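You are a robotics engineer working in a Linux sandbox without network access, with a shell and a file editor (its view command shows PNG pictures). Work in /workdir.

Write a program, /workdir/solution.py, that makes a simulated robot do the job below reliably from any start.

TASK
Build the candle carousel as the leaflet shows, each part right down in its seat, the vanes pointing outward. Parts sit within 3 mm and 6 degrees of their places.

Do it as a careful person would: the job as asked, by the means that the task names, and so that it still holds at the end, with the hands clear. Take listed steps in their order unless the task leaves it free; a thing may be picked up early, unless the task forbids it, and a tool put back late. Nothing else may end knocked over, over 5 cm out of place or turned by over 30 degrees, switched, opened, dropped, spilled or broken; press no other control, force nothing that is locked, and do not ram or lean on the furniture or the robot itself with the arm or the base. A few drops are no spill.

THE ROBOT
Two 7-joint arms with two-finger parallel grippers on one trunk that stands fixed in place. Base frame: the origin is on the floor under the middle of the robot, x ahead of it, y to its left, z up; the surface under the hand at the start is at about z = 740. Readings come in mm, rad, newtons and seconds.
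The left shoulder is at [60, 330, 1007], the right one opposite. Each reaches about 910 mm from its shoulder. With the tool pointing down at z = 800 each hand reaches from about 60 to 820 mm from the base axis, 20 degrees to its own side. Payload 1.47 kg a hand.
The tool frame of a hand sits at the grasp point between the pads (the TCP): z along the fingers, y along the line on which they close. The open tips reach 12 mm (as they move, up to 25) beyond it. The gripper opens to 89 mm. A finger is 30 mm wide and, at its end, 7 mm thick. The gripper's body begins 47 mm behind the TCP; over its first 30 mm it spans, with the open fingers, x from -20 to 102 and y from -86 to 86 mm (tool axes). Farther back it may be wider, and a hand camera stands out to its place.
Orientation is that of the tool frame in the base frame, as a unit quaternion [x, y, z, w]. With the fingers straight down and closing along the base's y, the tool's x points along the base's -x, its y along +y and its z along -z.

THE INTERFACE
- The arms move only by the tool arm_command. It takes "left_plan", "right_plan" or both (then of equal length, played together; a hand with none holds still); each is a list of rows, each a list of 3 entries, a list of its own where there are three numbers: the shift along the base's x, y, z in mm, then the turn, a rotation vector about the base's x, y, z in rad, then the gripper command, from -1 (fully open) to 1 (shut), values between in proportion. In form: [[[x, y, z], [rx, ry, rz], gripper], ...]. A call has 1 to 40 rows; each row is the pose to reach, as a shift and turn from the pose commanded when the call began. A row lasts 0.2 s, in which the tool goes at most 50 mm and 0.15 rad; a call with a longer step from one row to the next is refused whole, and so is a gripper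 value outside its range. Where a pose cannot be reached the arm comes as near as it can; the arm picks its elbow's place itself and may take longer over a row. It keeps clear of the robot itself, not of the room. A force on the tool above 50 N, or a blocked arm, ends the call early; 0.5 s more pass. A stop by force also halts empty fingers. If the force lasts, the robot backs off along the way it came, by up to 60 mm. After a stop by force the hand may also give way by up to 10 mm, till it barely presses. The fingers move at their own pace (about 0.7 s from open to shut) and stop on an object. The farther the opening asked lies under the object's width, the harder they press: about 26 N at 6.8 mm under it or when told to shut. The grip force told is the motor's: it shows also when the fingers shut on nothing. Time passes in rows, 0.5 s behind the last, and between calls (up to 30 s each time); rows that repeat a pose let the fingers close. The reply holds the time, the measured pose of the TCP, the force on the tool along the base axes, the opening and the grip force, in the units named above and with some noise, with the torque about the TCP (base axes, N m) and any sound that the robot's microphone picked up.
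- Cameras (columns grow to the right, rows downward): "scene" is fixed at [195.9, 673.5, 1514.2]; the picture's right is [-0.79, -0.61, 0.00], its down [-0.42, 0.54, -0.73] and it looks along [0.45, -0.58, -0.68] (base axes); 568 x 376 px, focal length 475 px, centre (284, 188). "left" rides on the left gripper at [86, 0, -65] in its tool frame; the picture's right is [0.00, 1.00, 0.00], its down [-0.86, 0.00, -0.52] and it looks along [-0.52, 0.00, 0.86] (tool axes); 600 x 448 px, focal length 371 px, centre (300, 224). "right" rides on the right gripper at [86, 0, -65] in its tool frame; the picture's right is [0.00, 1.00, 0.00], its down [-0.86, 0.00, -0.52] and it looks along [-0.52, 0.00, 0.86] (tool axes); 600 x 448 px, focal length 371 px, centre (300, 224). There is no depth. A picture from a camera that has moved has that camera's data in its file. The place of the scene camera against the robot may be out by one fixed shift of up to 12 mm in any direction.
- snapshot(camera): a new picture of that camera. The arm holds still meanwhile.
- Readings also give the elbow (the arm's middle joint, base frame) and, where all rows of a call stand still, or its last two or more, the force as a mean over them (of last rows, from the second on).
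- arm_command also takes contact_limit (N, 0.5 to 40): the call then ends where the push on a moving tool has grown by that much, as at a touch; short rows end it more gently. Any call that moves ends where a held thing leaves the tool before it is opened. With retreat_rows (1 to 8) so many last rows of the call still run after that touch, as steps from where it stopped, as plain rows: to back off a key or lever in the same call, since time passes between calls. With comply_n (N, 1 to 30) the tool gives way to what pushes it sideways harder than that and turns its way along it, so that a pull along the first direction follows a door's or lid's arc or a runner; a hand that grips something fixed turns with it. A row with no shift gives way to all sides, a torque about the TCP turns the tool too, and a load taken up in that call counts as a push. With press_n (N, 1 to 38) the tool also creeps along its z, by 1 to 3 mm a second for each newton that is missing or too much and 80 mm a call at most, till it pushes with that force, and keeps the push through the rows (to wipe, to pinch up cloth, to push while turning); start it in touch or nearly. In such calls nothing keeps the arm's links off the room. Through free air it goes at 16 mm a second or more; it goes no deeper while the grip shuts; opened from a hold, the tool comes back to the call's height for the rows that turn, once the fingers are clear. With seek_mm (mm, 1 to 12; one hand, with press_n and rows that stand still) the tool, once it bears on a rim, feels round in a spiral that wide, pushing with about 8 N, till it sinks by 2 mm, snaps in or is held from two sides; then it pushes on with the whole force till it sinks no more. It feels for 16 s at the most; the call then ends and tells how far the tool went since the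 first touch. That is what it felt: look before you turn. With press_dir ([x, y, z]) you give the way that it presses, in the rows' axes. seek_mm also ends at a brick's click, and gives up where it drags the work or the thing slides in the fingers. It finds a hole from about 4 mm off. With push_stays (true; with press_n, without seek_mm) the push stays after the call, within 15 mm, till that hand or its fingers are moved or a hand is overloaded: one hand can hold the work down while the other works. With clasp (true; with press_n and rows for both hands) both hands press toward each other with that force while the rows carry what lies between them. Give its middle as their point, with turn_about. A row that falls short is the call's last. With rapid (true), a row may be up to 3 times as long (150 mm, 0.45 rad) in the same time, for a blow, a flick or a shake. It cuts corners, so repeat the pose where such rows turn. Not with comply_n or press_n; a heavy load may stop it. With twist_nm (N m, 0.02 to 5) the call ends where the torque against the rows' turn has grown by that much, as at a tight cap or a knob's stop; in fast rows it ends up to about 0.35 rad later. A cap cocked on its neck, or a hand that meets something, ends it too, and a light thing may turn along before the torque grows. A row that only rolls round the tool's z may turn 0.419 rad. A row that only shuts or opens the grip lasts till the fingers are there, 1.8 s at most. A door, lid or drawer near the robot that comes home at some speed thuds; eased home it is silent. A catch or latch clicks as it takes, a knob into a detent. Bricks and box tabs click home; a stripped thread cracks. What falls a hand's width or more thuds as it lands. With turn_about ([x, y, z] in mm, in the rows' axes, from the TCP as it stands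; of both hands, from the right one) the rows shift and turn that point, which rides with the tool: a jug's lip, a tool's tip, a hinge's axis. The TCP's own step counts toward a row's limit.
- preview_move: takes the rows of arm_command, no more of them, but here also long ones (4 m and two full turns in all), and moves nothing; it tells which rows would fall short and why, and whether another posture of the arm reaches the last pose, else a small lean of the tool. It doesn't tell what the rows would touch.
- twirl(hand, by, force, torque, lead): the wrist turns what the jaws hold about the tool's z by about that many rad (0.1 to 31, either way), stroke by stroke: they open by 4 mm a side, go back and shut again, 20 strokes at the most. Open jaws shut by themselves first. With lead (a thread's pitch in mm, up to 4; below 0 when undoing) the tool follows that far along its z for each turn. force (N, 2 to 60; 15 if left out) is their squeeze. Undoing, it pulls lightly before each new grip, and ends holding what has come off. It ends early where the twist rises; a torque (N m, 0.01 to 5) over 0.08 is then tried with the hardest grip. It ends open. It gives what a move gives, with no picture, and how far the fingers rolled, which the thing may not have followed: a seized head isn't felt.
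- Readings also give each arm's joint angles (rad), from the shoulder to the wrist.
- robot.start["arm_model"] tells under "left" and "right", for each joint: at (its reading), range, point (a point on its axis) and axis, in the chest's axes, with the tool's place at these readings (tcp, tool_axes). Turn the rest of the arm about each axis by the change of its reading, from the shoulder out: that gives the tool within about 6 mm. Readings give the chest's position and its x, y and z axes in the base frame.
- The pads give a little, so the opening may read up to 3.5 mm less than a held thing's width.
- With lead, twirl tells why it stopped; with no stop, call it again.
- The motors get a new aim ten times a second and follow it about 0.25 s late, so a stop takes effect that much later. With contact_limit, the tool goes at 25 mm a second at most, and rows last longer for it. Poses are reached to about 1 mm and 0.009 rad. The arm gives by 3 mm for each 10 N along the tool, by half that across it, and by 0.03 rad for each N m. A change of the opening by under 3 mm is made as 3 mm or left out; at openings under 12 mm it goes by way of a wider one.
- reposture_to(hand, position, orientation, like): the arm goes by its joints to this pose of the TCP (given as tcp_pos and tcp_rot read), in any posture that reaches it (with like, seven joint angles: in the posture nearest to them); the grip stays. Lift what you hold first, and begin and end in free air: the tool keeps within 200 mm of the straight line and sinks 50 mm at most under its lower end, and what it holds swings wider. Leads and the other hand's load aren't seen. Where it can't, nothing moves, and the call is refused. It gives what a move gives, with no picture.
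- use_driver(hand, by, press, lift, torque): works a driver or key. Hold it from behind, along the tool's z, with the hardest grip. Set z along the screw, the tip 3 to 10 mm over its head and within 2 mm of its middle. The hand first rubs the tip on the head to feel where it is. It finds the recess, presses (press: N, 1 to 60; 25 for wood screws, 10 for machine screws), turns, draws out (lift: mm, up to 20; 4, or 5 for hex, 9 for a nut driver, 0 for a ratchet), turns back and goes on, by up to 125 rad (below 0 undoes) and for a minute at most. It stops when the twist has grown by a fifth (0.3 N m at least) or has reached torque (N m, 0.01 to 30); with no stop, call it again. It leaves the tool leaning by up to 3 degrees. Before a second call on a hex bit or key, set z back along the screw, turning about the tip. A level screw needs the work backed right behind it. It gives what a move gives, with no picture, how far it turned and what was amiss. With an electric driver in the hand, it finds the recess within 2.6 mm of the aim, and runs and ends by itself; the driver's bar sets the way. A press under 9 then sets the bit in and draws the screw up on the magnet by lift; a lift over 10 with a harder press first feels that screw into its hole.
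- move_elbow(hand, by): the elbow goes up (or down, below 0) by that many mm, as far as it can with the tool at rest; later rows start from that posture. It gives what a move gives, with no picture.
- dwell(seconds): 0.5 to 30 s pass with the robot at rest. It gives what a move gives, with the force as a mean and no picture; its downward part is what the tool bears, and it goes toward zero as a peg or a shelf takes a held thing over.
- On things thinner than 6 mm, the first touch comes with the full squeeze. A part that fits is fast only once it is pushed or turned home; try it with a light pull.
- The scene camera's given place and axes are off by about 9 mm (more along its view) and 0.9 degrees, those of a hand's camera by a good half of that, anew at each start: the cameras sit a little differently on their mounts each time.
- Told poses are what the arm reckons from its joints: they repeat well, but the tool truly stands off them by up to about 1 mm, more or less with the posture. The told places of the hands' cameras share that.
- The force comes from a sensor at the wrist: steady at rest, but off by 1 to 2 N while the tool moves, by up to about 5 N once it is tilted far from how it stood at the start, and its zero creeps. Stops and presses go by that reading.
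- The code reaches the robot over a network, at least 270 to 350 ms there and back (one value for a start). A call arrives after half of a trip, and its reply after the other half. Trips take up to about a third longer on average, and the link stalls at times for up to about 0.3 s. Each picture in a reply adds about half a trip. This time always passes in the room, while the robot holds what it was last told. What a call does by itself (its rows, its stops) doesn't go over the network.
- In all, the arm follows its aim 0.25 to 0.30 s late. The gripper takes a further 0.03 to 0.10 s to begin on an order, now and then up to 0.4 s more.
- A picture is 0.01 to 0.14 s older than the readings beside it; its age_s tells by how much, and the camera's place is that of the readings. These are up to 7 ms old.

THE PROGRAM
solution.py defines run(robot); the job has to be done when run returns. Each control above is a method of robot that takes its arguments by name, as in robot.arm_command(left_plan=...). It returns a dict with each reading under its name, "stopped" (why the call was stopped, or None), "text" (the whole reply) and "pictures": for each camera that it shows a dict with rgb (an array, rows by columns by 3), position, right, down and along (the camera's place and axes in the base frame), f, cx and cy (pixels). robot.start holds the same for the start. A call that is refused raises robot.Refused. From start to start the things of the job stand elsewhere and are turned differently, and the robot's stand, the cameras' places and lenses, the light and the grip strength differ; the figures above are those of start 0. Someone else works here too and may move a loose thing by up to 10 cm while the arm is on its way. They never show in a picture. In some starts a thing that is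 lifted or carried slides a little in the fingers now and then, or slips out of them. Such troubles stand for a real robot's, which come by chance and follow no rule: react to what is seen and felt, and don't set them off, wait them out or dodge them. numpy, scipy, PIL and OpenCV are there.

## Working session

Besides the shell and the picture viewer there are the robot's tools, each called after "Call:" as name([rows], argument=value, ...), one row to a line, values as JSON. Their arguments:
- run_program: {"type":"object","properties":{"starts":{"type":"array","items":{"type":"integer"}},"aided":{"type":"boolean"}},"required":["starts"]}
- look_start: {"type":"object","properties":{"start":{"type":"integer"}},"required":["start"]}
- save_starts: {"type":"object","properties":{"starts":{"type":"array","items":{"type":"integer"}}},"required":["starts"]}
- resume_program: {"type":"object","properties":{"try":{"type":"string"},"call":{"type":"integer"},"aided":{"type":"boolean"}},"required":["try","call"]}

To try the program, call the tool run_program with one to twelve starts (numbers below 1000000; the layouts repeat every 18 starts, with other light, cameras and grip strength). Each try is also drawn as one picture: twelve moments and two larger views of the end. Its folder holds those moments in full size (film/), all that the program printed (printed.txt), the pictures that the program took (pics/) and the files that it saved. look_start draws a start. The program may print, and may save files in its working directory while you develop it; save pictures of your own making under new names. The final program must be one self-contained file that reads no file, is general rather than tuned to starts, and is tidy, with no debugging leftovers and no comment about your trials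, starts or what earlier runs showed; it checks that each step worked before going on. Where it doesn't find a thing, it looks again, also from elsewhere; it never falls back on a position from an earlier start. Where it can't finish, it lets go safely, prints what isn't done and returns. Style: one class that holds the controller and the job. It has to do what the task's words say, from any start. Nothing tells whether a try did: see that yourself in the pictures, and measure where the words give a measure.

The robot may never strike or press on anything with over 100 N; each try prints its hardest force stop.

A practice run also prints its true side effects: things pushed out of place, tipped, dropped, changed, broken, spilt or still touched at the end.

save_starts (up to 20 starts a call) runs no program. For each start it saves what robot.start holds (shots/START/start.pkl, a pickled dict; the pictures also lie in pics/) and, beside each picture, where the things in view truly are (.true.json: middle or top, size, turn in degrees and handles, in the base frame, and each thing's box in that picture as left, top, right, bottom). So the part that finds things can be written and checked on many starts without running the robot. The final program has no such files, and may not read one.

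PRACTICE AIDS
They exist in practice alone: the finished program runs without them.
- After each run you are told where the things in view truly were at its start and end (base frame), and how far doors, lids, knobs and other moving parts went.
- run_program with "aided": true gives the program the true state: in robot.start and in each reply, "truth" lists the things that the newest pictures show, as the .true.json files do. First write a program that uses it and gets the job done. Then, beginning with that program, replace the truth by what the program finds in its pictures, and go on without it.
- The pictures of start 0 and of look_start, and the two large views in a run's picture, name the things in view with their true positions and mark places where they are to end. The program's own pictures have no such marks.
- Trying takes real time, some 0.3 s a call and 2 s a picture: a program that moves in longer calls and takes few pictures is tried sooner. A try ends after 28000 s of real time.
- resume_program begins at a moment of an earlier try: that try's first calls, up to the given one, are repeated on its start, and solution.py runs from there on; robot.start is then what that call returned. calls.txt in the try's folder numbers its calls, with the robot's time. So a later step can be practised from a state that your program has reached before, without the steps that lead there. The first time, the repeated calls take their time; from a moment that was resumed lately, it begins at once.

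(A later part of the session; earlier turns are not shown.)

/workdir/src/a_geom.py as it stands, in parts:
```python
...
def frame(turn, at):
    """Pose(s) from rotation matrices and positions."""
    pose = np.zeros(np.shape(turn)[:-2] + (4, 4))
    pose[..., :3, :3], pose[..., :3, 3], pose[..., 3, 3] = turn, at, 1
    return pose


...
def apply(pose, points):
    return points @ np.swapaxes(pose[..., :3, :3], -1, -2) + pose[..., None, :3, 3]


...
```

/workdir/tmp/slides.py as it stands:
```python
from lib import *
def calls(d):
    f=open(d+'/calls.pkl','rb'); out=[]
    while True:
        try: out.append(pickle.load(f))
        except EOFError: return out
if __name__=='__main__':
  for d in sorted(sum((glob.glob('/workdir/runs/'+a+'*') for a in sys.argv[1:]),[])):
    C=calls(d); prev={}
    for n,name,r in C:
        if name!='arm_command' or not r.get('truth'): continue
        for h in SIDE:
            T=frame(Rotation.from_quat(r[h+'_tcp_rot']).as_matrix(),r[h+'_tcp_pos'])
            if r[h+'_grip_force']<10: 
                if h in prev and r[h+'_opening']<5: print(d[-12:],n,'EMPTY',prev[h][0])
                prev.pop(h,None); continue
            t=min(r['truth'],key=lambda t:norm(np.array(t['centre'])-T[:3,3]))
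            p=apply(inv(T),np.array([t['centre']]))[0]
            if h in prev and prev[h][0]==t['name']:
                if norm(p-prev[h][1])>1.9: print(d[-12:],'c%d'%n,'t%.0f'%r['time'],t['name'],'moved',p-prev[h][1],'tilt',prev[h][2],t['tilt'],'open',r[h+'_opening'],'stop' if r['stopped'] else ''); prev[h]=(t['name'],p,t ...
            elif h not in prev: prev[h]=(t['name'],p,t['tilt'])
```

View /workdir/tmp/a.png

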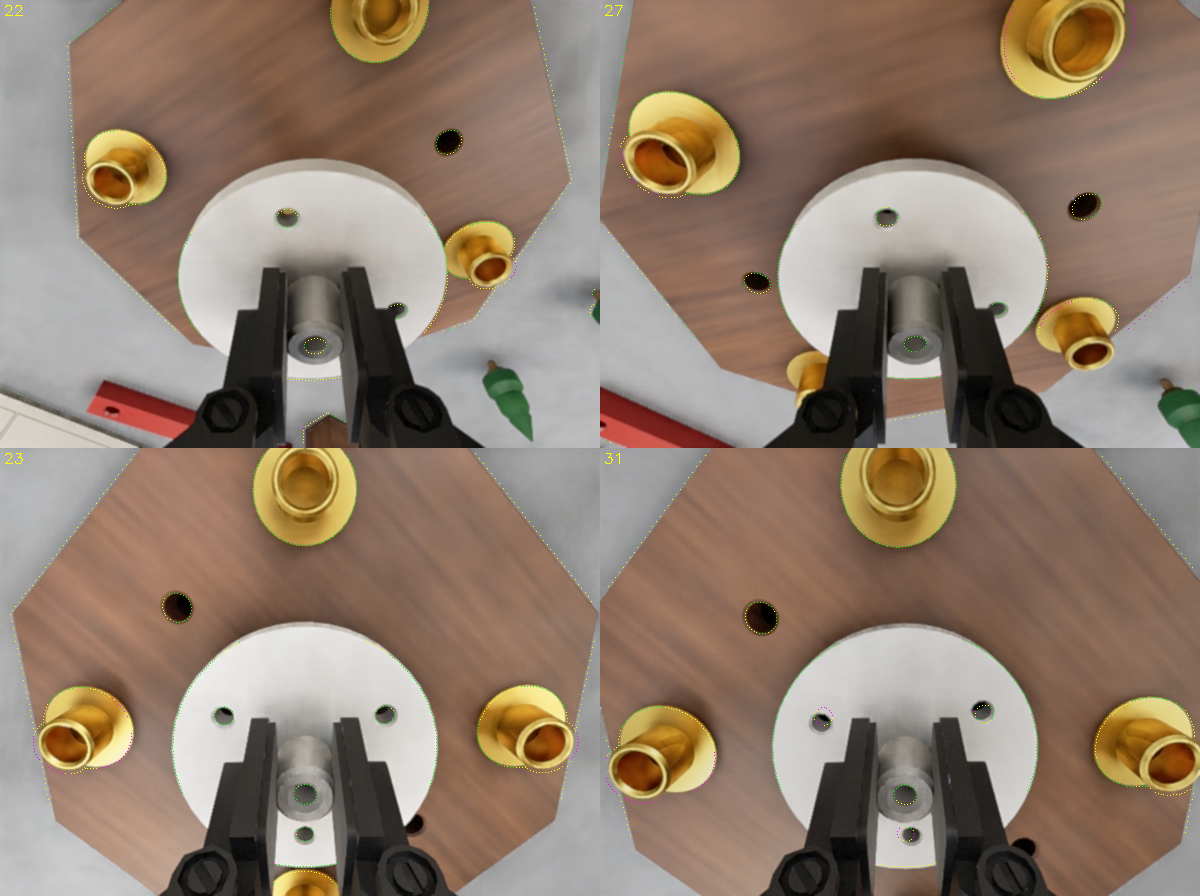

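```bash
cd /workdir; f(){ grep -v "reposture\|TRUTH" runs/014_start$1/log.txt | grep -m1 -B$3 -A$4 "$2" | cut -c1-170; }; echo == 54; f 54 TROUBLE 3 5; echo == 70; f 70 "TROUBLE the tree" 42 0 | grep -v "load\|assembly" | cut -c1-120 | tail -22;  echo == 64; f 64 "TROUBLE the turn" 3 2; f 64 "TROUBLE the candle" 12 3; echo == 4; f 4 TROUBLE 6 4
```

```text
== 54
468/766 p87 c224 PLAN spindle left 4.20 pitch 25
474/772 p88 c226 refit spindle 1.00 33 [-0.24 -0.03  0.    0.    0.   -0.28] [-0.04  0.01  0.01]
477/776 p89 c228 refit spindle 0.40 66 [-0.05 -0.23 -0.    0.    0.   -0.24] [-0.    0.09 -0.01]
477/776 p89 c228 TROUBLE the spindle has been moved
490/794 p92 c235 SEARCH {} spindle [674.1  242.08 744.     0.01   0.02  -0.59]
490/795 p92 c235 PLAN spindle left 4.20 pitch 25
497/802 p93 c237 refit spindle 1.00 33 [ 0.27  0.04  0.    0.    0.   -0.19] [-0.03  0.01  0.01]
500/807 p94 c239 refit spindle 0.37 69 [-0.04 -0.17  0.    0.    0.    0.06] [-0.    0.1  -0.01]
500/807 p94 c239 TROUBLE the spindle has been moved
== 70
168/247 p29 c72 gripped tree 22.40 [-0.36  0.34 -0.35  0.03 -0.32 -0.11]
181/267 p31 c79 try tree (0 0) [-0.28 -0.66 -0.33] [-0.61 -0.4  -6.22]
183/272 p31 c80 DOWN tree [-0.05 -0.36  0.08]
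188/280 p34 c85 SEATED tree 0.90 201 [-0.1   0.24 -0.49  0.09 -0.19 -0.02]
188/284 p34 c85 PLAN tree left 1.50 pitch 0
194/291 p35 c87 refit tree 0.95 72 [-0.77  0.33 -0.   -0.    0.    0.04] [-0.08 -0.01 -0.02]
198/295 p36 c89 refit tree 0.98 106 [ 0.29 -0.42 -0.   -0.    0.    0.27] [-0.06 -0.1  -0.14]
200/298 p37 c91 refit tree 0.93 142 [-0.07  0.09 -0.   -0.    0.   -0.57] [-0.18 -0.02 -0.17]
202/300 p37 c92 gripped tree 22.80 [ 0.38  0.6  -0.45 -0.23 -0.03  0.8 ]
216/324 p39 c100 try tree (0 0) [-0.41 -0.15 -0.65] [-0.39 -0.43 -6.45]
218/327 p39 c101 DOWN tree [-0.26 -0.75 -0.25]
218/329 p40 c102 AGAIN tree
234/356 p43 c111 try tree (0 0) [ 0.68  0.28 -0.04] [-0.55 -0.38 -6.04]
236/360 p43 c112 DOWN tree [-0.3  -0.89 -0.54]
236/362 p44 c113 AGAIN tree
252/391 p47 c122 try tree (0 0) [ 0.18  0.11 -0.44] [ 0.12  0.03 -5.84]
254/395 p47 c123 DOWN tree [ 0.22 -0.89 -0.54]
254/397 p48 c124 AGAIN tree
260/408 p49 c127 TROUBLE the tree doesn't go into its seat
== 64
93/163 p18 c46 PLAN turntable right 0.30 pitch 0
126/186 p19 c49 refit turntable 0.99 168 [ 0.02  0.23  0.   -0.   -0.   -0.33] [-0.16  0.2   0.53]
131/190 p20 c51 refit turntable 0.00 161 [-0.  0.  0. -0. -0.  0.] [0. 0. 0.]
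131/190 p20 c51 TROUBLE the turntable has been moved
147/207 p23 c59 SEARCH {} turntable [ 488.52 -119.89  740.      0.      0.     91.65]
147/209 p23 c59 PLAN turntable right 0.20 pitch 0
left joints allow a turn about the tool's z of: [1.047, -5.76]
chest position: [-0.0, 0.0, 1006.9]
chest axes: [[1.0, 0.0, 0.0], [0.0, 1.0, 0.0], [0.0, 0.0, 1.0]]
606/1087 p107 c286 assembly 0.84 845 [ 4.97 -3.91  0.    0.    0.   -3.86]
606/1093 p107 c286 PLAN candle right 5.60 pitch -8
624/1112 p108 c290 refit candle 0.95 43 [ 2.19 -1.89  0.    0.    0.   -0.08] [0.02 0.   0.01]
629/1118 p109 c292 refit candle 0.96 70 [-1.84  0.55 -0.    0.   -0.    0.25] [-0.03  0.03  0.  ]
631/1121 p110 c294 refit candle 0.96 90 [ 0.03  0.01  0.    0.   -0.    0.43] [-0.01  0.07  0.07]
633/1123 p110 c295 gripped candle 14.10 [-0.82  0.21 -1.2  -0.17 -0.24 -0.58]
640/1137 p111 c298 load candle 0.70 [ 0.01  0.01 -0.01 -0.05  0.17  0.  ] 0.84 [-0.19  0.01 -0.55 -0.04  0.17 -0.  ]
640/1137 p111 c298 assembly 0.66 585 [-0.31  0.41 -0.    0.   -0.    0.12]
644/1144 p112 c300 load candle 0.00 [ 0.  0.  0.  0. -0. -0.] 0.00 [ 0.  0.  0.  0. -0. -0.]
644/1144 p112 c300 TROUBLE the candle lies askew in the fingers
661/1174 p112 c306 PLAN candle right 7.40 pitch -8
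668/1182 p113 c308 refit candle 1.00 45 [ 0.48  0.84  0.   -0.    0.   -0.09] [-0.03 -0.02 -0.02]
671/1187 p114 c310 refit candle 0.99 71 [-0.1  -0.    0.    0.   -0.    0.49] [-0.01  0.03  0.01]
== 4
188/288 p34 c85 PLAN tree left 3.90 pitch 16
200/299 p35 c87 refit tree 0.91 78 [-0.78  0.86  0.    0.    0.    0.15] [-0.03  0.02 -0.01]
204/304 p36 c89 refit tree 0.98 91 [ 0.09 -0.77 -0.    0.    0.    0.43] [ 0.01 -0.08 -0.14]
206/307 p37 c91 refit tree 0.97 113 [ 0.4   0.51 -0.    0.    0.    0.42] [ 0.11  0.06 -0.03]
208/309 p37 c92 gripped tree 22.60 [-0.58 -0.35  0.02  0.4   0.23 -0.27]
210/312 p37 c93 astray left [ 0.31 -0.44 -0.47  0.04  0.11  0.12] stopped in row 6 (left hand): the held thing left the tool; the commanded pose is now the measured one
210/312 p37 c93 TROUBLE the tree slipped out of the fingers
224/329 p40 c100 SEARCH {} tree [552.67 534.52 755.5  -96.06  62.08  79.75]
224/331 p40 c100 PLAN tree left 1.20 pitch 0
230/338 p41 c102 refit tree 0.93 71 [ 0.62  0.26 -0.    0.   -0.   -0.7 ] [ 0.03  0.07 -0.02]
234/342 p42 c104 refit tree 0.96 105 [-0.32  0.35  0.    0.   -0.   -0.24] [ 0.02  0.12 -0.03]
```

```bash
cd /workdir/tmp; python ov2.py 014_start54 88 89 014_start64 111 112 180,200,420,448 x3; cd ..; grep -v "reposture\|TRUTH" runs/014_start4/log.txt | grep -A14 "^234/342" | cut -c1-200; grep -B3 -A3 "astray" runs/014_start64/log.txt | cut -c1-200 | head -20
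```

```text
234/342 p42 c104 refit tree 0.96 105 [-0.32  0.35  0.    0.   -0.   -0.24] [ 0.02  0.12 -0.03]
237/345 p43 c106 refit tree 0.95 136 [-0.15 -0.1  -0.   -0.   -0.   -1.44] [-0.14  0.03 -0.24]
239/347 p43 c107 gripped tree 22.60 [-0.01 -0.27 -0.05  0.16 -0.02  1.78]
243/356 p44 c110 load tree 0.92 [-0.15  0.03  0.    0.14 -0.6  -0.  ] 0.92 [-0.44  0.04  0.02  0.12 -1.17  0.  ]
243/356 p44 c110 assembly 0.83 699 [-0.14  0.45 -0.   -0.    0.   -0.03]
246/361 p45 c112 load tree 0.92 [-0.03 -0.05  0.    0.04 -0.15 -0.  ] 0.93 [-0.25 -0.04  0.33  0.05  0.1   0.  ]
246/361 p45 c112 assembly 0.80 1285 [-0.01 -0.14 -0.   -0.    0.   -0.01]
251/368 p45 c114 try tree (0 0) [-0.06  0.54 -0.54] [ 0.36  0.18 -6.33]
253/372 p45 c115 DOWN tree [ 0.43  0.29 -1.03]
253/373 p46 c116 assembly 0.41 570 [-0.24 -0.43 -0.   -0.    0.    0.12]
253/373 p46 c116 AGAIN tree
258/383 p47 c119 load tree 0.85 [-0.2  -0.03  0.    0.02 -0.37 -0.  ] 0.85 [-0.39 -0.02 -0.   -0.   -0.77  0.  ]
261/389 p48 c121 load tree 0.94 [-0.04  0.    0.    0.   -0.09  0.  ] 0.94 [-0.08  0.   -0.01 -0.   -0.19  0.  ]
261/389 p48 c121 assembly 0.78 752 [ 0.13 -0.14 -0.    0.    0.   -0.1 ]
264/394 p49 c123 load tree 0.87 [-0.04  0.01  0.   -0.02 -0.08 -0.  ] 0.87 [-0.12  0.02  0.05 -0.02 -0.12 -0.  ]
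549/1007 p105 c276 DRAG left 3.82 [-38.11 -22.  ]
590/1044 p105 c278 reposture left 0.62 62.71 [-0.41  0.05  0.55 -0.02 -0.42  0.09  0.23]
592/1048 p106 c280 assembly 0.83 915 [ 0.59 -0.66  0.    0.    0.   -0.15]
602/1077 p106 c283 astray left [ 4.24  4.29 -0.53  0.14 -0.46  0.24] 0.168, 2.203, -0.094, 1.511, -1.724]
right_elbow: [-56.0, -316.0, 1281.0]
left joints allow a turn about the tool's z of: [1.222, -5.934]
chest position: [0.1, 0.1, 1006.9]
chest axes: [[1.0, 0.0, -0.0001], [0.0, 1.0, -0.0001], [0.0001, 0.0001, 1.0]]
606/1085 p106 c285 astray left [-5.08 -4.01  0.6  -0.39  0.23 -0.52] 195, -0.579, -0.168, 2.203, -0.094, 1.511, -1.724]
right_elbow: [-56.0, -316.0, 1281.0]
left joints allow a turn about the tool's z of: [1.047, -5.76]
chest position: [-0.0, 0.0, 1006.9]
```

View /workdir/tmp/a.png

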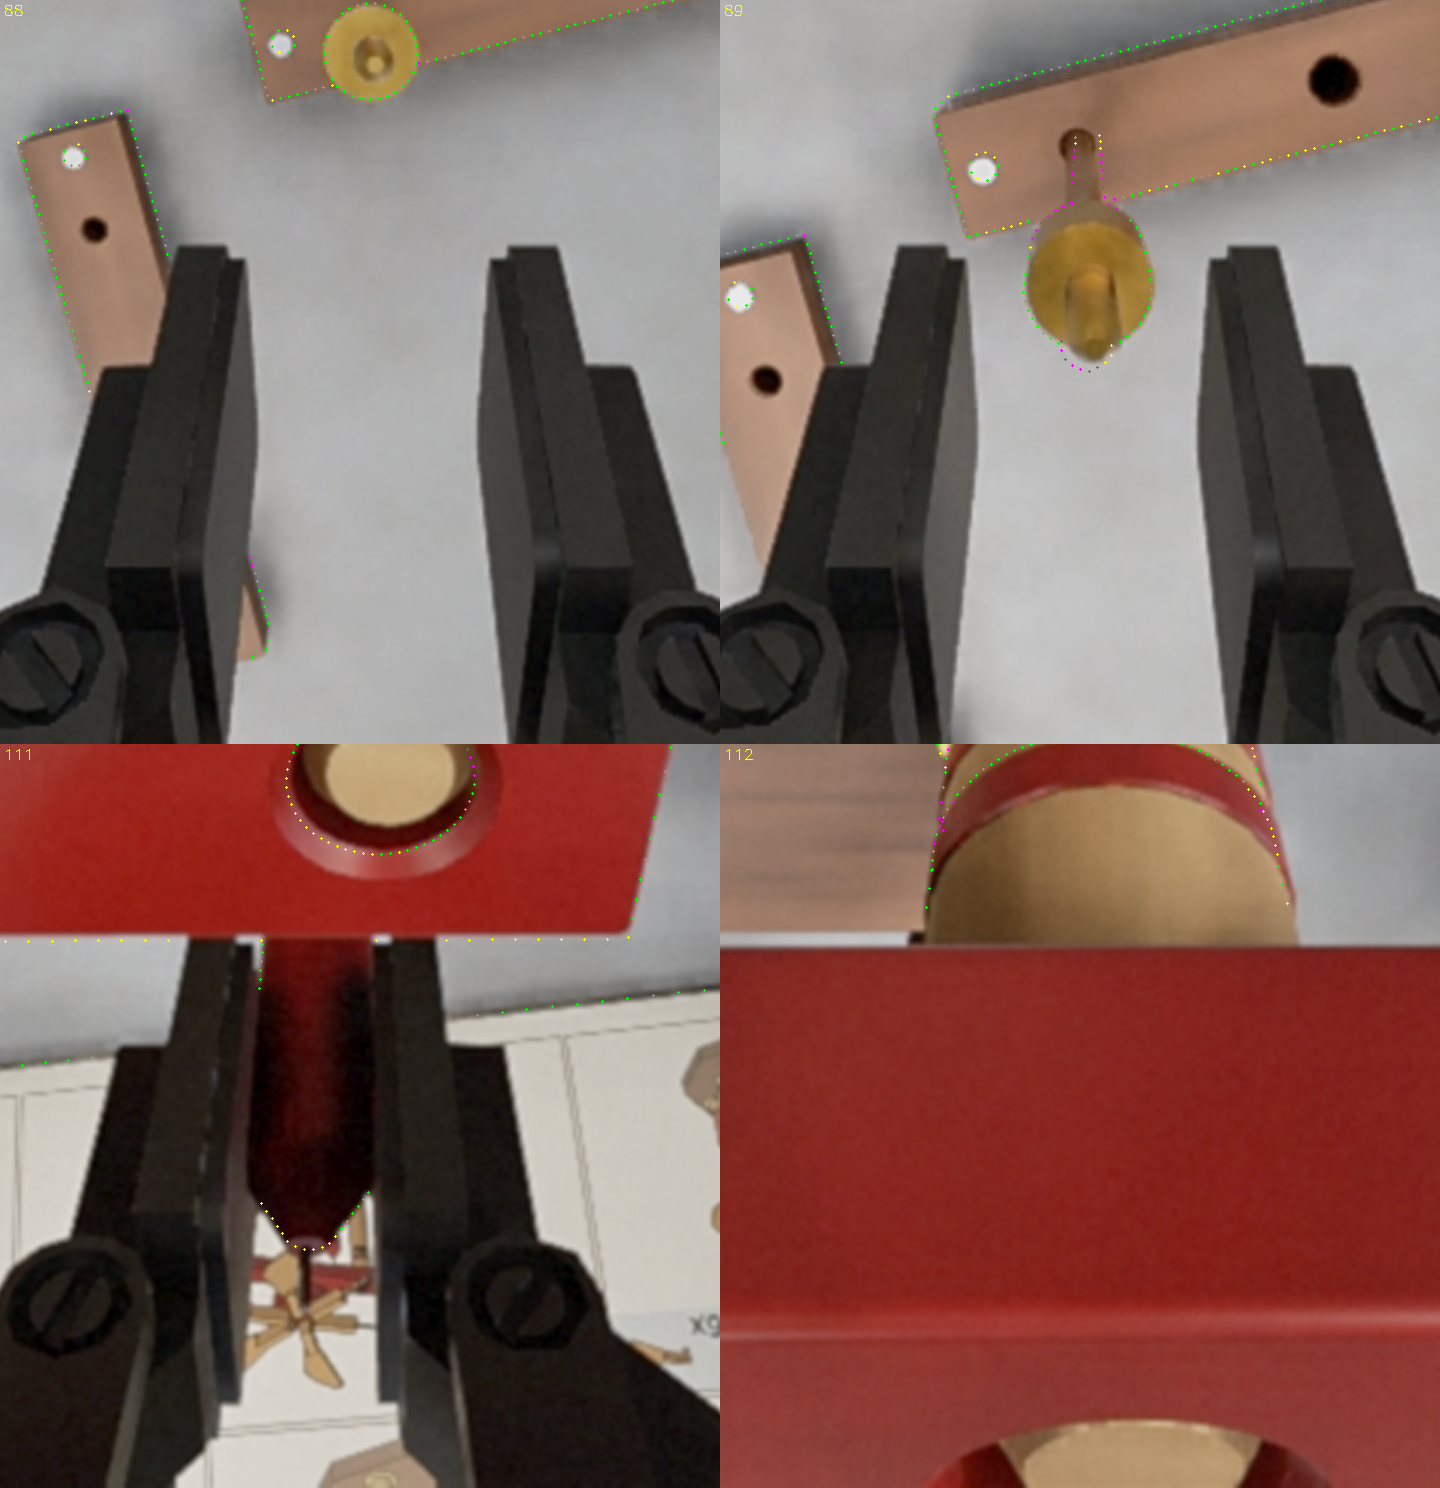

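```bash
cd /workdir/tmp; cat > cl.py <<'E'
"""python cl.py RUN c1 c2 hand [kind]: calls"""
from slides import *
d=glob.glob('/workdir/runs/'+sys.argv[1])[0]; h=sys.argv[4]
for n,name,r in calls(d):
    if int(sys.argv[2])<=n<=int(sys.argv[3]) and 'time' in r and name!='snapshot':
        T=[(t['centre'],t['tilt'],t['yaw']) for t in r.get('truth') or [] if len(sys.argv)>5 and t['name'].endswith(sys.argv[5])]
        print(n,name[:5],r['time'],r[h+'_tcp_pos'],'F',r[h+'_ft_force'],'op',r[h+'_opening'],(r['stopped'] or '')[:70],*T[:1])
E
python cl.py 014_start64 280 286 left base; cd ..; grep -v "reposture" runs/014_start57/log.txt | grep -A46 "PLAN spindle" | head -47 | cut -c1-150
```

```text
281 arm_c 597.0 [597.2, -98.8, 798.1] F [-0.1, 0.3, 0.7] op 30.1  ([655.0, -35.0, 760.0], 0, -87.0)
282 arm_c 598.2 [597.0, -99.0, 797.2] F [-1.0, 0.8, 2.1] op 20.0  ([655.0, -35.0, 760.0], 0, -87.0)
283 arm_c 602.0 [563.2, -116.7, 797.2] F [4.7, 3.5, 1.1] op 20.0  ([626.0, -57.0, 760.0], 0, -91.0)
284 arm_c 603.7 [563.2, -116.7, 797.1] F [0.0, 0.6, 1.0] op 29.6  ([626.0, -57.0, 760.0], 0, -91.0)
285 arm_c 606.3 [535.5, -122.1, 874.5] F [0.0, 0.3, 0.8] op 29.6  ([626.0, -57.0, 760.0], 0, -91.0)
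445/677 p88 c223 PLAN spindle left 2.70 pitch 8
450/683 p89 c225 refit spindle 0.55 68 [-0.07 -0.26  0.    0.   -0.    0.05] [0.04 0.48 0.01]
454/687 p90 c227 refit spindle 0.83 124 [ 0.06 -0.11  0.    0.   -0.    0.07] [0.25 1.79 0.04]
457/691 p91 c229 refit spindle 0.87 166 [ 0.68  0.03 -0.    0.   -0.    0.54] [ 0.32  2.09 -0.18]
459/692 p91 c230 gripped spindle 16.10 [ 0.23 -1.22 -1.11  0.32 -0.14 -0.58]
466/707 p92 c234 load spindle 0.60 [-3.43 -2.36 -0.09  0.98 -1.59  0.  ] 0.74 [-9.69 -2.31 -0.48  0.98 -4.31  0.  ]
468/712 p93 c236 load spindle 0.88 [-0.22 -0.14 -0.    0.07 -0.11  0.  ] 0.87 [-0.15 -0.16  0.02  0.08 -0.07  0.  ]
468/712 p93 c236 assembly 0.81 639 [ 0.76 -0.22 -0.   -0.    0.   -0.03]
470/716 p94 c238    TRUTH spindle (617.00 -34.00 983.00) off [ 2.1  -1.15 -0.66] tilt 3
470/716 p94 c238 load spindle 0.86 [-0.11  0.1   0.   -0.03 -0.06  0.  ] 0.86 [ 0.08  0.05  0.04 -0.    0.03 -0.  ]
470/717 p94 c238 assembly 0.80 1299 [-0.2   0.08 -0.   -0.    0.   -0.01]
475/728 p94 c240 try spindle (0 0) [-0.05  0.29 -0.09] [0.26 1.04 0.43]
481/742 p94 c243 try spindle (1 0) [ 0.1  -1.15  0.21] [ 0.5  -0.5   0.62]
486/756 p94 c246 try spindle (-1 0) [-0.17  0.58  0.32] [0.14 0.57 0.43]
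491/770 p94 c249 try spindle (0 1) [-0.14 -0.73  0.31] [ 0.14 -0.11  0.42]
496/784 p94 c252 try spindle (0 -1) [-0.5  -0.02  0.2 ] [0.38 0.45 0.52]
502/799 p94 c255 try spindle (2 0.50) [-0.53 -0.58  0.01] [0.32 0.56 0.53]
507/814 p94 c258 try spindle (-2 -0.50) [-1.17 -1.53 -0.4 ] [-0.53 -0.74  0.41]
512/828 p94 c261 try spindle (-1.60 1.30) [-0.24 -0.71  0.31] [0.42 0.24 0.73]
518/842 p94 c264 try spindle (1.60 -1.30) [-0.63 -0.54 -0.3 ] [-0.51 -0.27  0.41]
523/856 p94 c267 try spindle (3.20 0) [ 0.03 -0.19  0.21] [0.4  0.42 0.63]
528/870 p94 c270 try spindle (-3.20 0) [ 0.34 -0.07 -0.09] [ 0.01 -0.23  0.41]
534/883 p94 c273 try spindle (0.50 2.10) [-1.02 -0.72 -0.19] [-0.05  1.23  0.54]
539/898 p94 c276 try spindle (-0.50 -2.10) [ 0.38 -0.97  0.31] [1.06 0.2  0.53]
540/903 p94 c277 AGAIN spindle
544/910 p95 c280    TRUTH spindle (525.00 -80.00 1057.00) off [ 0.52 -3.42  1.76] tilt 3
544/910 p95 c280 load spindle 0.72 [-0.01  1.38  0.02 -0.56 -0.02  0.  ] 0.71 [ 1.52  1.41 -0.07 -0.58  0.62  0.  ]
550/921 p96 c283    TRUTH spindle (662.00 100.00 1058.00) off [ 2.92 -1.68 -0.65] tilt 3
550/921 p96 c283 load spindle 0.75 [ 0.08  0.3   0.   -0.15  0.04  0.  ] 0.74 [-0.21  0.33  0.27 -0.15  0.01  0.  ]
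553/927 p97 c285    TRUTH spindle (617.00 -34.00 998.00) off [ 2.28 -1.08 -0.37] tilt 4
553/927 p97 c285 load spindle 0.88 [ 0.16 -0.06 -0.    0.02  0.07  0.  ] 0.89 [ 0.21 -0.08 -0.1   0.02  0.06  0.  ]
553/928 p97 c285 assembly 0.84 640 [ 0.06 -0.22 -0.   -0.    0.   -0.  ]
556/933 p98 c287    TRUTH spindle (618.00 -35.00 983.00) off [ 3.42 -0.9  -0.37] tilt 4
556/934 p98 c287 load spindle 0.86 [ 0.42  0.04 -0.   -0.02  0.18  0.  ] 0.87 [-0.23  0.06 -0.13 -0.04 -0.13  0.  ]
556/934 p98 c287 assembly 0.83 1309 [-0.17  0.02 -0.   -0.    0.   -0.  ]
561/945 p98 c289 try spindle (0 0) [ 0.67  0.01 -0.88] [0.41 0.35 0.32]
568/961 p98 c292 try spindle (1 0) [-1.14  1.02  1.32] [-0.82  1.52  0.42]
573/976 p98 c295 try spindle (-1 0) [-0.19 -1.52 -0.2 ] [ 0.31 -1.49  0.6 ]
578/990 p98 c298 try spindle (0 1) [ 0.85  0.2  -0.06] [0.85 1.62 0.24]
583/1006 p98 c301 try spindle (0 -1) [-1.3  -1.06 -0.5 ] [-1.16 -0.78  0.7 ]
588/1020 p98 c304 try spindle (2 0.50) [ 0.59  0.27 -0.37] [1.57 0.9  0.45]
594/1034 p98 c307 try spindle (-2 -0.50) [-0.94 -0.93  0.8 ] [-0.79  0.35  0.41]
599/1050 p98 c310 try spindle (-1.60 1.30) [ 1.31 -0.29  0.32] [0.77 0.34 0.34]
604/1065 p98 c313 try spindle (1.60 -1.30) [-0.76  0.29 -0.4 ] [-0.61 -0.09  0.5 ]
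610/1080 p98 c316 try spindle (3.20 0) [-0.73 -0.35  0.41] [-0.25  0.09  0.51]
615/1094 p98 c319 try spindle (-3.20 0) [ 0.45 -0.78 -0.89] [0.5  0.42 0.33]
620/1108 p98 c322 try spindle (0.50 2.10) [-0.81 -1.   -0.1 ] [0.16 0.49 0.42]
```

```bash
cd /workdir/tmp; python ov2.py 014_start57 91 92 93 94 k=spindle,beam 240,130,360,400 x3; python - <<'E'
from slides import *
for n,name,r in calls('/workdir/runs/014_start64'):
    if n in(283,): print(r['text'][:330])
for n,name,r in calls('/workdir/runs/014_start57'):
    if 224<=n<=240 and name=='arm_command':
        T=frame(Rotation.from_quat(r['left_tcp_rot']).as_matrix(),r['left_tcp_pos'])
        t=[t for t in r['truth'] if 'spindle' in t['name']]
        if t: t=t[0]; print(n,t['centre'],t['tilt'],apply(inv(T),np.array([t['centre']]))[0],T[:3,2],r['left_ft_force'],r['left_opening'])
print(t)
E
```

```text
time: 602.0
left_tcp_pos: [563.2, -116.7, 797.2]
left_tcp_rot: [-0.026, 0.989, 0.005, 0.143]
left_ft_force: [4.7, 3.5, 1.1]
left_moment: [0.08, -0.02, -0.01]
left_opening: 20.0
left_grip_force: 19.6
left_joint angles: [0.834, 0.759, -0.077, 1.51, -0.251, 0.698, -2.124]
left_elbow: [224.0, 154.9, 1183.0]
right_tcp_pos: [341.0, -4
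224 [724.0, 293.0, 826.0] 1 [ -8.93  -1.69 150.4 ] [ 0.13 -0.04 -0.99] [0.2, 1.1, 0.9] 25.5
226 [724.0, 293.0, 826.0] 1 [-9.47 -1.24 92.29] [ 0.14 -0.04 -0.99] [0.2, 0.7, 0.8] 25.5
228 [724.0, 293.0, 826.0] 1 [-9.59 -1.71 69.64] [ 0.14 -0.04 -0.99] [0.3, 0.5, 0.5] 25.5
230 [724.0, 293.0, 826.0] 2 [-9.66 -1.66 70.04] [ 0.14 -0.04 -0.99] [0.5, 0.7, 0.5] 16.1
231 [724.0, 293.0, 876.0] 2 [-9.26 -1.62 70.39] [ 0.14 -0.04 -0.99] [0.4, 0.8, 0.2] 16.1
232 [615.0, -31.0, 998.0] 1 [-9.7  -1.64 69.73] [ 0.12 -0.09 -0.99] [0.2, 1.1, 0.3] 16.1
233 [523.0, -76.0, 1057.0] 2 [-10.37  -1.29  70.24] [ 0.11 -0.08 -0.99] [-0.3, 0.4, 0.2] 16.1
235 [617.0, -34.0, 996.0] 3 [-9.54 -1.48 70.79] [ 0.16 -0.14 -0.98] [0.4, 1.1, 0.0] 16.1
237 [617.0, -34.0, 983.0] 3 [-9.96 -1.26 70.18] [ 0.16 -0.14 -0.98] [0.4, 0.8, 0.3] 16.1
239 [617.0, -35.0, 980.0] 3 [-9.81 -0.6  70.44] [ 0.16 -0.14 -0.98] [0.2, 0.5, 0.2] 16.1
240 [618.0, -35.0, 978.0] 4 [-9.19 -1.03 70.09] [ 0.17 -0.14 -0.98] [0.3, 0.7, 1.0] 16.1
{'name': 'brass spindle', 'centre': [618.0, -35.0, 978.0], 'size': [16.0, 16.0, 164.0], 'yaw': -112.0, 'tilt': 4, 'foot_top_z': [896.0, 1060.0]}
```

View /workdir/tmp/a.png

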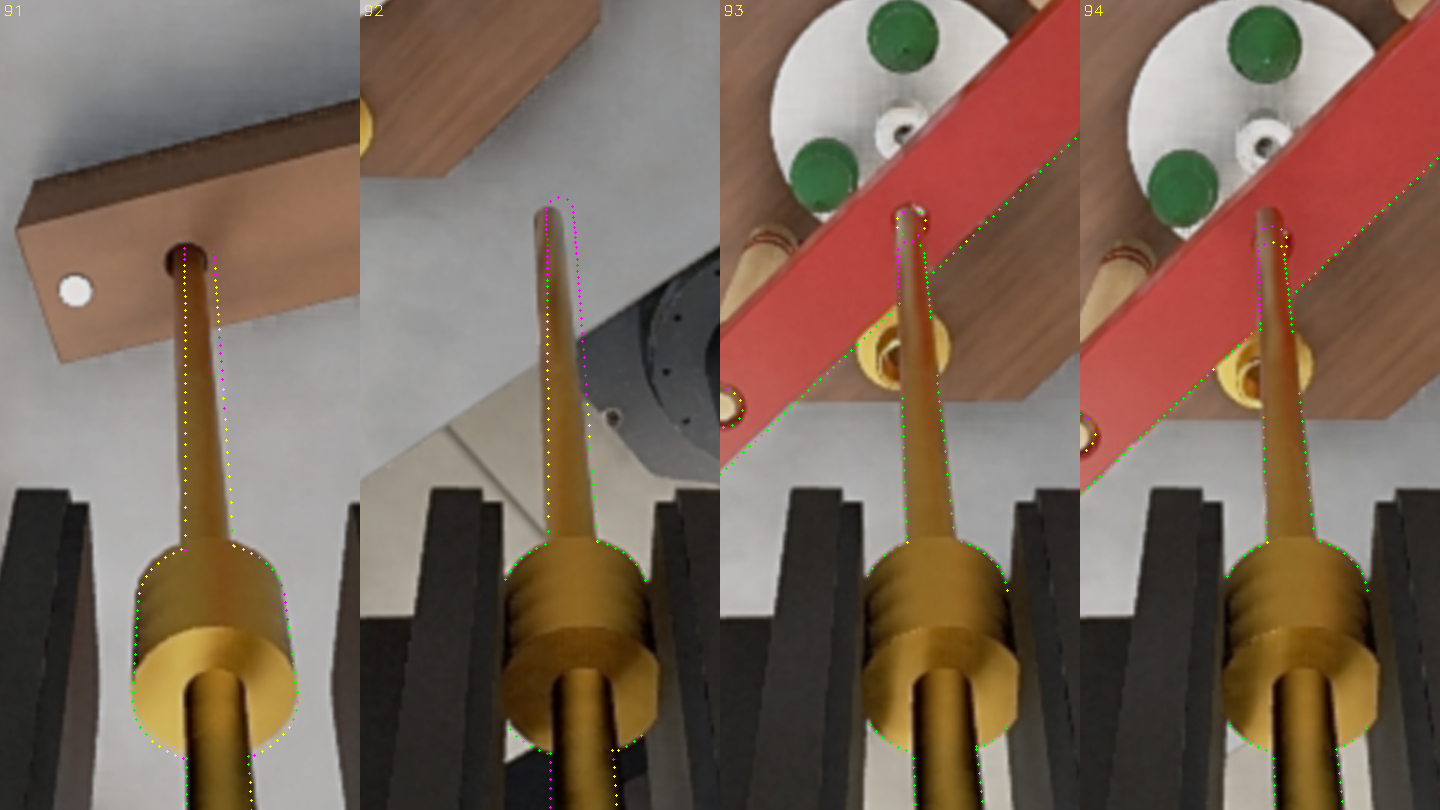

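```bash
cd /workdir; grep -v "reposture\|TRUTH\|load\|assembly" runs/014_start61/log.txt | sed -n '12,32p' | cut -c1-220; echo; grep -v "reposture\|TRUTH\|load\|assembly\|refit\|gripped\|DOWN" runs/014_start59/log.txt | cut -c1-110 | awk '{$1="";print}' | tail -n +4; grep -v "reposture\|TRUTH\|load\|assembly\|try" runs/014_start57/log.txt | grep -A12 "TROUBLE the spindle does" | cut -c1-200
```

```text
193/287 p30 c77 DOWN turntable [ 0.42  0.16 -0.72]
193/289 p31 c78 AGAIN turntable
204/312 p34 c85 AGAIN turntable
209/322 p35 c88 TROUBLE the turntable doesn't go into its seat
224/348 p35 c93 PLAN turntable left 2.80 pitch 25
227/352 p36 c95 refit turntable 1.00 221 [-0.71 -0.42  0.   -0.   -0.    0.31] [0.04 0.01 0.52]
231/356 p37 c97 refit turntable 0.99 246 [ 0.44  0.24 -0.   -0.   -0.   -0.01] [0.14 0.07 0.11]
234/360 p38 c99 refit turntable 0.93 255 [-0.38  0.07  0.   -0.    0.   -0.23] [-0.19  0.12  0.2 ]
236/362 p38 c100 gripped turntable 17.30 [-0.46 -0.15  0.13  0.14 -0.04  0.21]
256/397 p40 c108 try turntable (0 0) [ 0.05 -0.54 -0.08] [ 0.06 -0.3  -5.97]
258/402 p40 c109 DOWN turntable [ 0.32 -0.51 -0.98]
258/403 p41 c110 AGAIN turntable
276/434 p44 c119 try turntable (0 0) [ 0.15  0.37 -0.05] [-0.13 -0.05 -6.15]
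278/438 p44 c120 DOWN turntable [ 0.15 -0.16 -0.65]
283/447 p47 c125 SEATED turntable 0.94 462 [ 0.16  0.08 -0.7   0.    0.08 -0.02]
283/450 p47 c125 PLAN tree left 1.30 pitch 0
291/458 p48 c127 refit tree 0.94 73 [ 0.19  0.11 -0.    0.    0.    0.15] [-0.02  0.08 -0.03]
294/463 p49 c129 refit tree 0.97 108 [ 0.35  0.28  0.    0.    0.   -0.43] [ 0.    0.17 -0.08]
297/466 p50 c131 refit tree 0.93 140 [-0.13 -0.   -0.    0.    0.   -1.28] [-0.14  0.27 -0.28]
299/468 p50 c132 gripped tree 22.30 [-0.27 -0.35 -0.25  0.01  0.32  1.48]
317/497 p52 c139 try tree (0 0) [-0.25  0.17  0.2 ] [ 0.08  0.34 -6.8 ]

 p18 c45 PLAN turntable left 0.20 pitch 0
 p23 c59 try turntable (0 0) [-0. -0.15 0.04] [-0.16 -0.1 -6.06]
 p26 c65 SEATED turntable 0.87 336 [-0.22 0.08 0.37 -0.14 -0.09 -0.1 ]
 p26 c65 PLAN tree left 1.30 pitch 0
 p31 c79 try tree (0 0) [-0.07 0.06 -1.08] [-0.25 0.1 -6.38]
 p34 c85 SEATED tree 0.91 188 [ 0.23 -0.12 0.09 -0.11 -0.19 -0.05]
 p34 c85 PLAN tree left 1.30 pitch 0
 p39 c99 try tree (0 0) [-0.28 -0.15 0.43] [ 0.35 0.69 -5.97]
 p42 c105 SEATED tree 0.91 189 [ 0.07 0.23 -0.33 -0.15 0.15 -0.04]
 p42 c105 PLAN tree left 6.30 pitch 35
 p47 c120 try tree (0 0) [ 0.21 -0.33 0.13] [ 0.18 -0. -5.82]
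 p50 c126 SEATED tree 0.82 175 [ 0.06 0.07 -0.63 0.12 -0.03 -0.02]
 p50 c126 PLAN pillar left 0.60 pitch 0
 p55 c140 try pillar (0 0) [-0.55 -0.3 0.32] [ 0.14 0.44 -5.48]
 p58 c146 SEATED pillar 0.63 404 [ 0.06 -0.12 0.31 0.03 -0.03 -0.03]
 p58 c146 PLAN pillar left 1.00 pitch 8
 p63 c161 try pillar (0 0) [ 0.19 0.05 -0.65] [-0. -0.39 -5.95]
 p66 c167 SEATED pillar 0.49 364 [-0. 0.22 -0.36 -0.13 0.14 0.01]
 p66 c167 PLAN beam left 0.20 pitch 0
 p71 c181 try beam (0 0) [ 0.04 0.48 -1.04] [-0.07 0.29 -6.64]
 p74 c187 SEATED beam 0.77 613 [-0.12 -0.04 -0.11 -0.1 0.36 -0.02]
 p74 c187 PLAN spindle left 2.00 pitch 0
 p80 c204 try spindle (0 0) [-0.86 -0.64 -0.86] [ 0.68 -0.75 -6.46]
 p81 c208 try spindle (0 0) [-0.84 0.22 -0.36] [-0.62 0.34 -6.56]
 p84 c214 SEATED spindle 0.69 164 [ 0.09 0.02 -0.48 0. 0.19 -0.02]
 p84 c214 PLAN candle right 1.40 pitch -8
 p89 c230 try candle (0 0) [-0.07 0.38 -0.21] [ 0.25 0.5 -5.8 ]
 p92 c236 SEATED candle 0.91 143 [ 0.12 0.01 -0.04 0.07 0.03 -0.02]
 p92 c236 PLAN candle right 3.00 pitch 0
 p97 c250 try candle (0 0) [-0.64 0.46 -0.16] [-0.58 0.06 -5.86]
 p100 c256 SEATED candle 0.73 137 [-0.03 -0.05 -0.11 0.13 -0.01 0.01]
 p100 c256 PLAN candle right 1.50 pitch -8
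 p105 c271 try candle (0 0) [-0.24 -0.63 -0.15] [ 0.38 -0.56 -5.34]
 p108 c277 SEATED candle 0.88 145 [-0.03 0. -0.14 0.11 0.08 0.01]
 p108 c277 PLAN candle right 1.40 pitch -8
 p113 c292 try candle (0 0) [ 0.03 0.21 -0.37] [ 0.34 0.18 -6.07]
 p116 c298 SEATED candle 0.85 144 [ 0.03 0.01 -0.03 -0.08 -0.04 -0.02]
 p116 c298 PLAN hub left 1.80 pitch 16
 p121 c314 try hub (0 0) [0.03 0.04 0.16] [ 0.01 -0.1 -6.34]
 p124 c320 SEATED hub 0.82 513 [-0.21 -0.02 -0.27 0. 0.21 0.06]
 p124 c320 PLAN vane right 7.20 pitch 0
 p129 c335 try vane (0 0) [-0.37 0.33 -0.36] [-0.28 0.12 -6.96]
 p132 c341 SEATED vane 0.94 469 [ 0.18 -0.15 1.23 -0.48 0.89 0.12]
 p132 c341 PLAN vane right 4.90 pitch 8
 p137 c358 try vane (0 0) [0.06 0.28 0.43] [-0.51 -0.11 -5.65]
 p140 c364 SEATED vane 0.74 175 [-0.13 -0.07 1.69 -0.52 -2.56 0.06]
 p140 c364 PLAN vane right 8.10 pitch 0
 p145 c378 try vane (0 0) [ 0.04 -0.18 0.17] [-0.31 -0.14 -5.78]
 p148 c384 SEATED vane 0.84 451 [ 0.04 0.04 1.6 -1.3 0.04 -0.03]
 p148 c384 PLAN vane right 5.60 pitch 8
 p153 c398 try vane (0 0) [ 0.27 0.24 -0.2 ] [-0.21 0.11 -5.82]
 p156 c404 SEATED vane 0.71 178 [ 0.01 -0.1 1.38 3. -1.58 0.15]
 p156 c404 PLAN vane right 5.80 pitch -8
 p161 c418 try vane (0 0) [-0.1 -0.3 0.06] [ 0.09 -0.67 -5.84]
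 p164 c424 SEATED vane 0.89 412 [-0.03 -0. 2.03 -0.82 -0.8 -0.03]
 p164 c424 RELAY vane right 14.70 [446.8 223.37 752.07]
 p167 c438 PLAN vane left 6.00 pitch 0
 p172 c455 try vane (0 0) [-0.26 0.14 -0.02] [-0.62 0.22 -6.51]
 p175 c461 SEATED vane 0.83 503 [ 0.01 -0.04 1.94 0.47 0.42 -0.02]
 p181 c477 SEATED vane 0.92 677 [ 0.15 -0.1 1.36 2.12 1.53 -0.11]
 p181 c477 SEATED vane 0.91 677 [-0.15 0.18 1.26 -1.73 -1.61 0.05]
 p181 c477 SEATED vane 0.87 689 [-0.21 -0.21 1.67 2.93 -0.42 -0.05]
 p181 c477 SEATED vane 0.91 683 [ 0.15 0.21 2.03 -3.06 0.45 0.01]
 p181 c477 SEATED vane 0.90 683 [-0.32 0.05 1.73 0.93 -2.72 0.01]
 p181 c477 SEATED vane 0.92 679 [ 0.12 -0.1 1.76 -0.67 2.62 0.08]
 p181 c477 SEATED hub 0.77 97 [-0.05 -0.04 0.49 -1.29 -0.36 0.02]
 p181 c477 SEATED candle 0.88 52 [ 0.03 -0.01 -0.12 -0.05 0.22 0. ]
 p181 c477 SEATED candle 0.92 62 [ 0.03 -0.02 0.6 -0.05 0.13 -0. ]
 p181 c477 SEATED candle 0.90 59 [-0.04 -0.08 -0.47 0.22 -0.05 -0.01]
 p181 c477 SEATED candle 0.89 55 [ 0.03 -0.04 -0.8 0.13 0.02 -0.01]
 p181 c477 SEATED spindle 0.17 87 [ 0. -0. -2.38 -0.1 -0.03 -0. ]
 p181 c477 SEATED beam 0.66 324 [-0.31 0.02 -0.8 0.17 -0.17 -0.07]
 p181 c477 SEATED pillar 0.61 112 [ 0.04 -0.07 1.01 0.22 0.21 0.01]
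 p181 c477 SEATED pillar 0.62 157 [-0.04 0.01 1. 0.09 -0.01 -0. ]
 p181 c477 SEATED tree 0.90 128 [-0.1 0.02 2.09 -0.11 0. -0. ]
 p181 c477 SEATED tree 0.89 78 [ 0.02 0.01 1.06 0.15 0.01 -0. ]
 p181 c477 SEATED tree 0.84 132 [-0.1 -0.04 1.22 -0.16 -0.35 -0. ]
 p181 c477 SEATED turntable 0.39 203 [-0.02 0.07 0.32 -0.24 0.12 -0. ]
714/1361 p103 c378 TROUBLE the spindle doesn't go into its seat
722/1374 p103 c382 PLAN spindle left 3.90 pitch 25
725/1378 p104 c384 refit spindle 0.20 35 [-1.22 -3.6   0.    0.   -0.   -0.05] [ 0.05 -0.02 -0.  ]
725/1378 p104 c384 TROUBLE the spindle has been moved
736/1391 p107 c390 SEARCH {'spindle': 1} pillar rack [722.94 235.04 740.     0.    -0.    89.92]
794/1457 p119 c420 SEARCH {'spindle': 1} pillar rack [722.94 235.04 740.     0.    -0.    89.92]
844/1515 p129 c446 SEARCH {'spindle': 1} pillar rack [722.94 235.04 740.     0.    -0.    89.92]
844/1515 p129 c446 TROUBLE a spindle can't be found
844/1515 p129 c446 SEARCH {'spindle': 1} pillar rack [722.94 235.04 740.     0.    -0.    89.92]
906/1586 p141 c476 SEARCH {'spindle': 1} pillar rack [722.94 235.04 740.     0.    -0.    89.92]
958/1648 p151 c502 SEARCH {'spindle': 1} pillar rack [722.94 235.04 740.     0.    -0.    89.92]
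958/1648 p151 c502 TROUBLE a spindle can't be found
958/1648 p151 c502 SEARCH {'spindle': 1} pillar rack [722.94 235.04 740.     0.    -0.    89.92]
```

```bash
cd /workdir; grep -v "reposture" runs/014_start61/log.txt | grep -A22 "^317/497" | cut -c1-170; cd tmp;  python cl.py 014_start61 138 150 left turntable | cut -c1-200
```

```text
317/497 p52 c139 try tree (0 0) [-0.25  0.17  0.2 ] [ 0.08  0.34 -6.8 ]
319/501 p52 c140 DOWN tree [ 0.4   0.65 -0.7 ]
319/502 p53 c141 assembly 0.34 464 [ 0.33  0.25 -0.   -0.    0.    0.04]
319/502 p53 c141 AGAIN tree
324/512 p54 c144 load tree 0.83 [-0.24  0.06 -0.   -0.09 -0.52  0.  ] 0.82 [-0.57  0.05 -0.04 -0.07 -1.25  0.  ]
327/518 p55 c146 load tree 0.92 [-0.1   0.03 -0.   -0.04 -0.22 -0.  ] 0.92 [-0.25  0.03  0.06 -0.03 -0.41  0.  ]
327/518 p55 c146 assembly 0.71 627 [-0.84 -0.55 -0.   -0.    0.   -0.14]
330/523 p56 c148 load tree 0.82 [-0.13  0.01 -0.   -0.02 -0.22  0.  ] 0.82 [-0.26  0.01 -0.13 -0.02 -0.78  0.  ]
330/523 p56 c148 assembly 0.71 1155 [ 0.15  0.04 -0.   -0.    0.   -0.02]
335/531 p56 c150 try tree (0 0) [ 0.31  0.41 -0.09] [-0.28  0.97 -6.49]
337/535 p56 c151 DOWN tree [ 0.85  1.06 -0.69]
337/537 p57 c152 assembly 0.48 490 [-0.34  0.41 -0.   -0.    0.    0.29]
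337/537 p57 c152 AGAIN tree
342/547 p58 c155    TRUTH turntable (632.00 78.00 884.00) off [  0.17  43.39 103.8 ] tilt 5
342/547 p58 c155 load tree 0.73 [ 0.02  0.02 -0.   -0.02 -0.17  0.  ] 0.73 [-0.03  0.01 -0.02 -0.02 -0.33  0.  ]
345/552 p59 c157    TRUTH turntable (631.00 33.00 826.00) off [-0.83 -1.61 45.8 ] tilt 4
345/552 p59 c157 load tree 0.80 [-0.04  0.02 -0.   -0.03 -0.05  0.  ] 0.80 [-0.09  0.03  0.03 -0.03 -0.08  0.  ]
345/552 p59 c157 assembly 0.27 631 [ 1.07  0.19 -0.    0.    0.   -0.2 ]
345/552 p59 c157 BASE LOST
355/571 p60 c161    TRUTH turntable (646.00 46.00 1105.00) off [ 13.36  11.15 324.8 ] tilt 12
359/577 p61 c163    TRUTH turntable (649.00 29.00 1105.00) off [ 16.36  -5.85 324.8 ] tilt 12
364/587 p62 c165    TRUTH turntable (440.00 -50.00 1033.00) off [-192.64  -84.85  252.8 ] tilt 23
364/588 p62 c165 assembly 0.02 1232 [-2.45  0.14 -0.   -0.   -0.   -0.02]
138 arm_c 314.0 [650.5, 58.6, 815.6] F [-0.4, 0.8, -0.3] op 22.3  ([632.0, 35.0, 780.0], 0, -158.0)
139 arm_c 317.1 [650.8, 58.5, 805.6] F [-0.5, 0.8, -0.2] op 22.3  ([632.0, 34.0, 780.0], 0, -158.0)
140 arm_c 319.2 [651.2, 58.7, 802.7] F [-0.1, 1.1, 3.8] op 22.3  ([633.0, 35.0, 781.0], 4, -158.0)
142 arm_c 322.0 [649.8, 58.0, 851.7] F [-0.4, 0.6, -0.6] op 22.3  ([632.0, 34.0, 780.0], 0, -155.0)
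143 arm_c 324.3 [649.2, 103.2, 911.6] F [0.0, 0.5, -0.2] op 22.3  ([632.0, 34.0, 780.0], 0, -155.0)
145 arm_c 327.1 [651.9, 58.5, 850.7] F [-0.7, 0.6, -0.7] op 22.3  ([632.0, 34.0, 780.0], 0, -155.0)
147 arm_c 330.1 [648.0, 58.9, 817.6] F [-0.5, 0.7, -0.4] op 22.3  ([632.0, 34.0, 780.0], 0, -155.0)
149 arm_c 332.4 [649.1, 59.1, 815.3] F [-0.5, 0.4, -0.3] op 22.3  ([632.0, 34.0, 780.0], 0, -155.0)
150 arm_c 335.1 [648.9, 59.8, 805.9] F [0.7, 2.3, -0.5] op 22.3  ([632.0, 34.0, 780.0], 0, -154.0)
```

```bash
cd /workdir/tmp; python - <<'E'
from slides import *
import re,collections
C=collections.Counter(); ex={}
for d in glob.glob('/workdir/runs/01[124]_*'):
    try: L=calls(d)
    except Exception as e: continue
    for n,name,r in L:
        if name=='snapshot': continue
        for line in r['text'].split('\n'):
            if re.match(r'(time|left_|right_|chest|left joints|right joints|truth)',line): continue
            k=re.sub(r'-?\d+\.?\d*','#',line)[:230].replace('right hand','H').replace('left hand','H'); C[k]+=1; ex[k]=(d[-11:],n,r['stopped'] is not None)
for k,c in C.most_common(24): print(c,k,ex[k])
print(r.keys())
E
```

```text
245 stopped in row # (H): the force on the tool changed by as much as was asked; the commanded pose now lies on the row's line, as far along as the tool got ('014_start57', 380, True)
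1 H out of reach, approached as far as the arm can: row # (row #: the arm would meet the other arm; short by # mm and # rad) ('012_start17', 359, False)
1 stopped in row # (H): the held thing left the tool; the commanded pose is now the measured one ('/014_start4', 93, True)
dict_keys(['stopped', 'text', 'time', 'left_tcp_pos', 'left_tcp_rot', 'left_ft_force', 'left_moment', 'left_opening', 'left_grip_force', 'left_joint angles', 'left_elbow', 'right_tcp_pos', 'right_tcp_rot', 'right_ft_force', 'right_moment', 'right_opening', 'right_grip_force', 'right_joint angles', 'right_elbow', 'chest position', 'chest axes', 'truth'])
```

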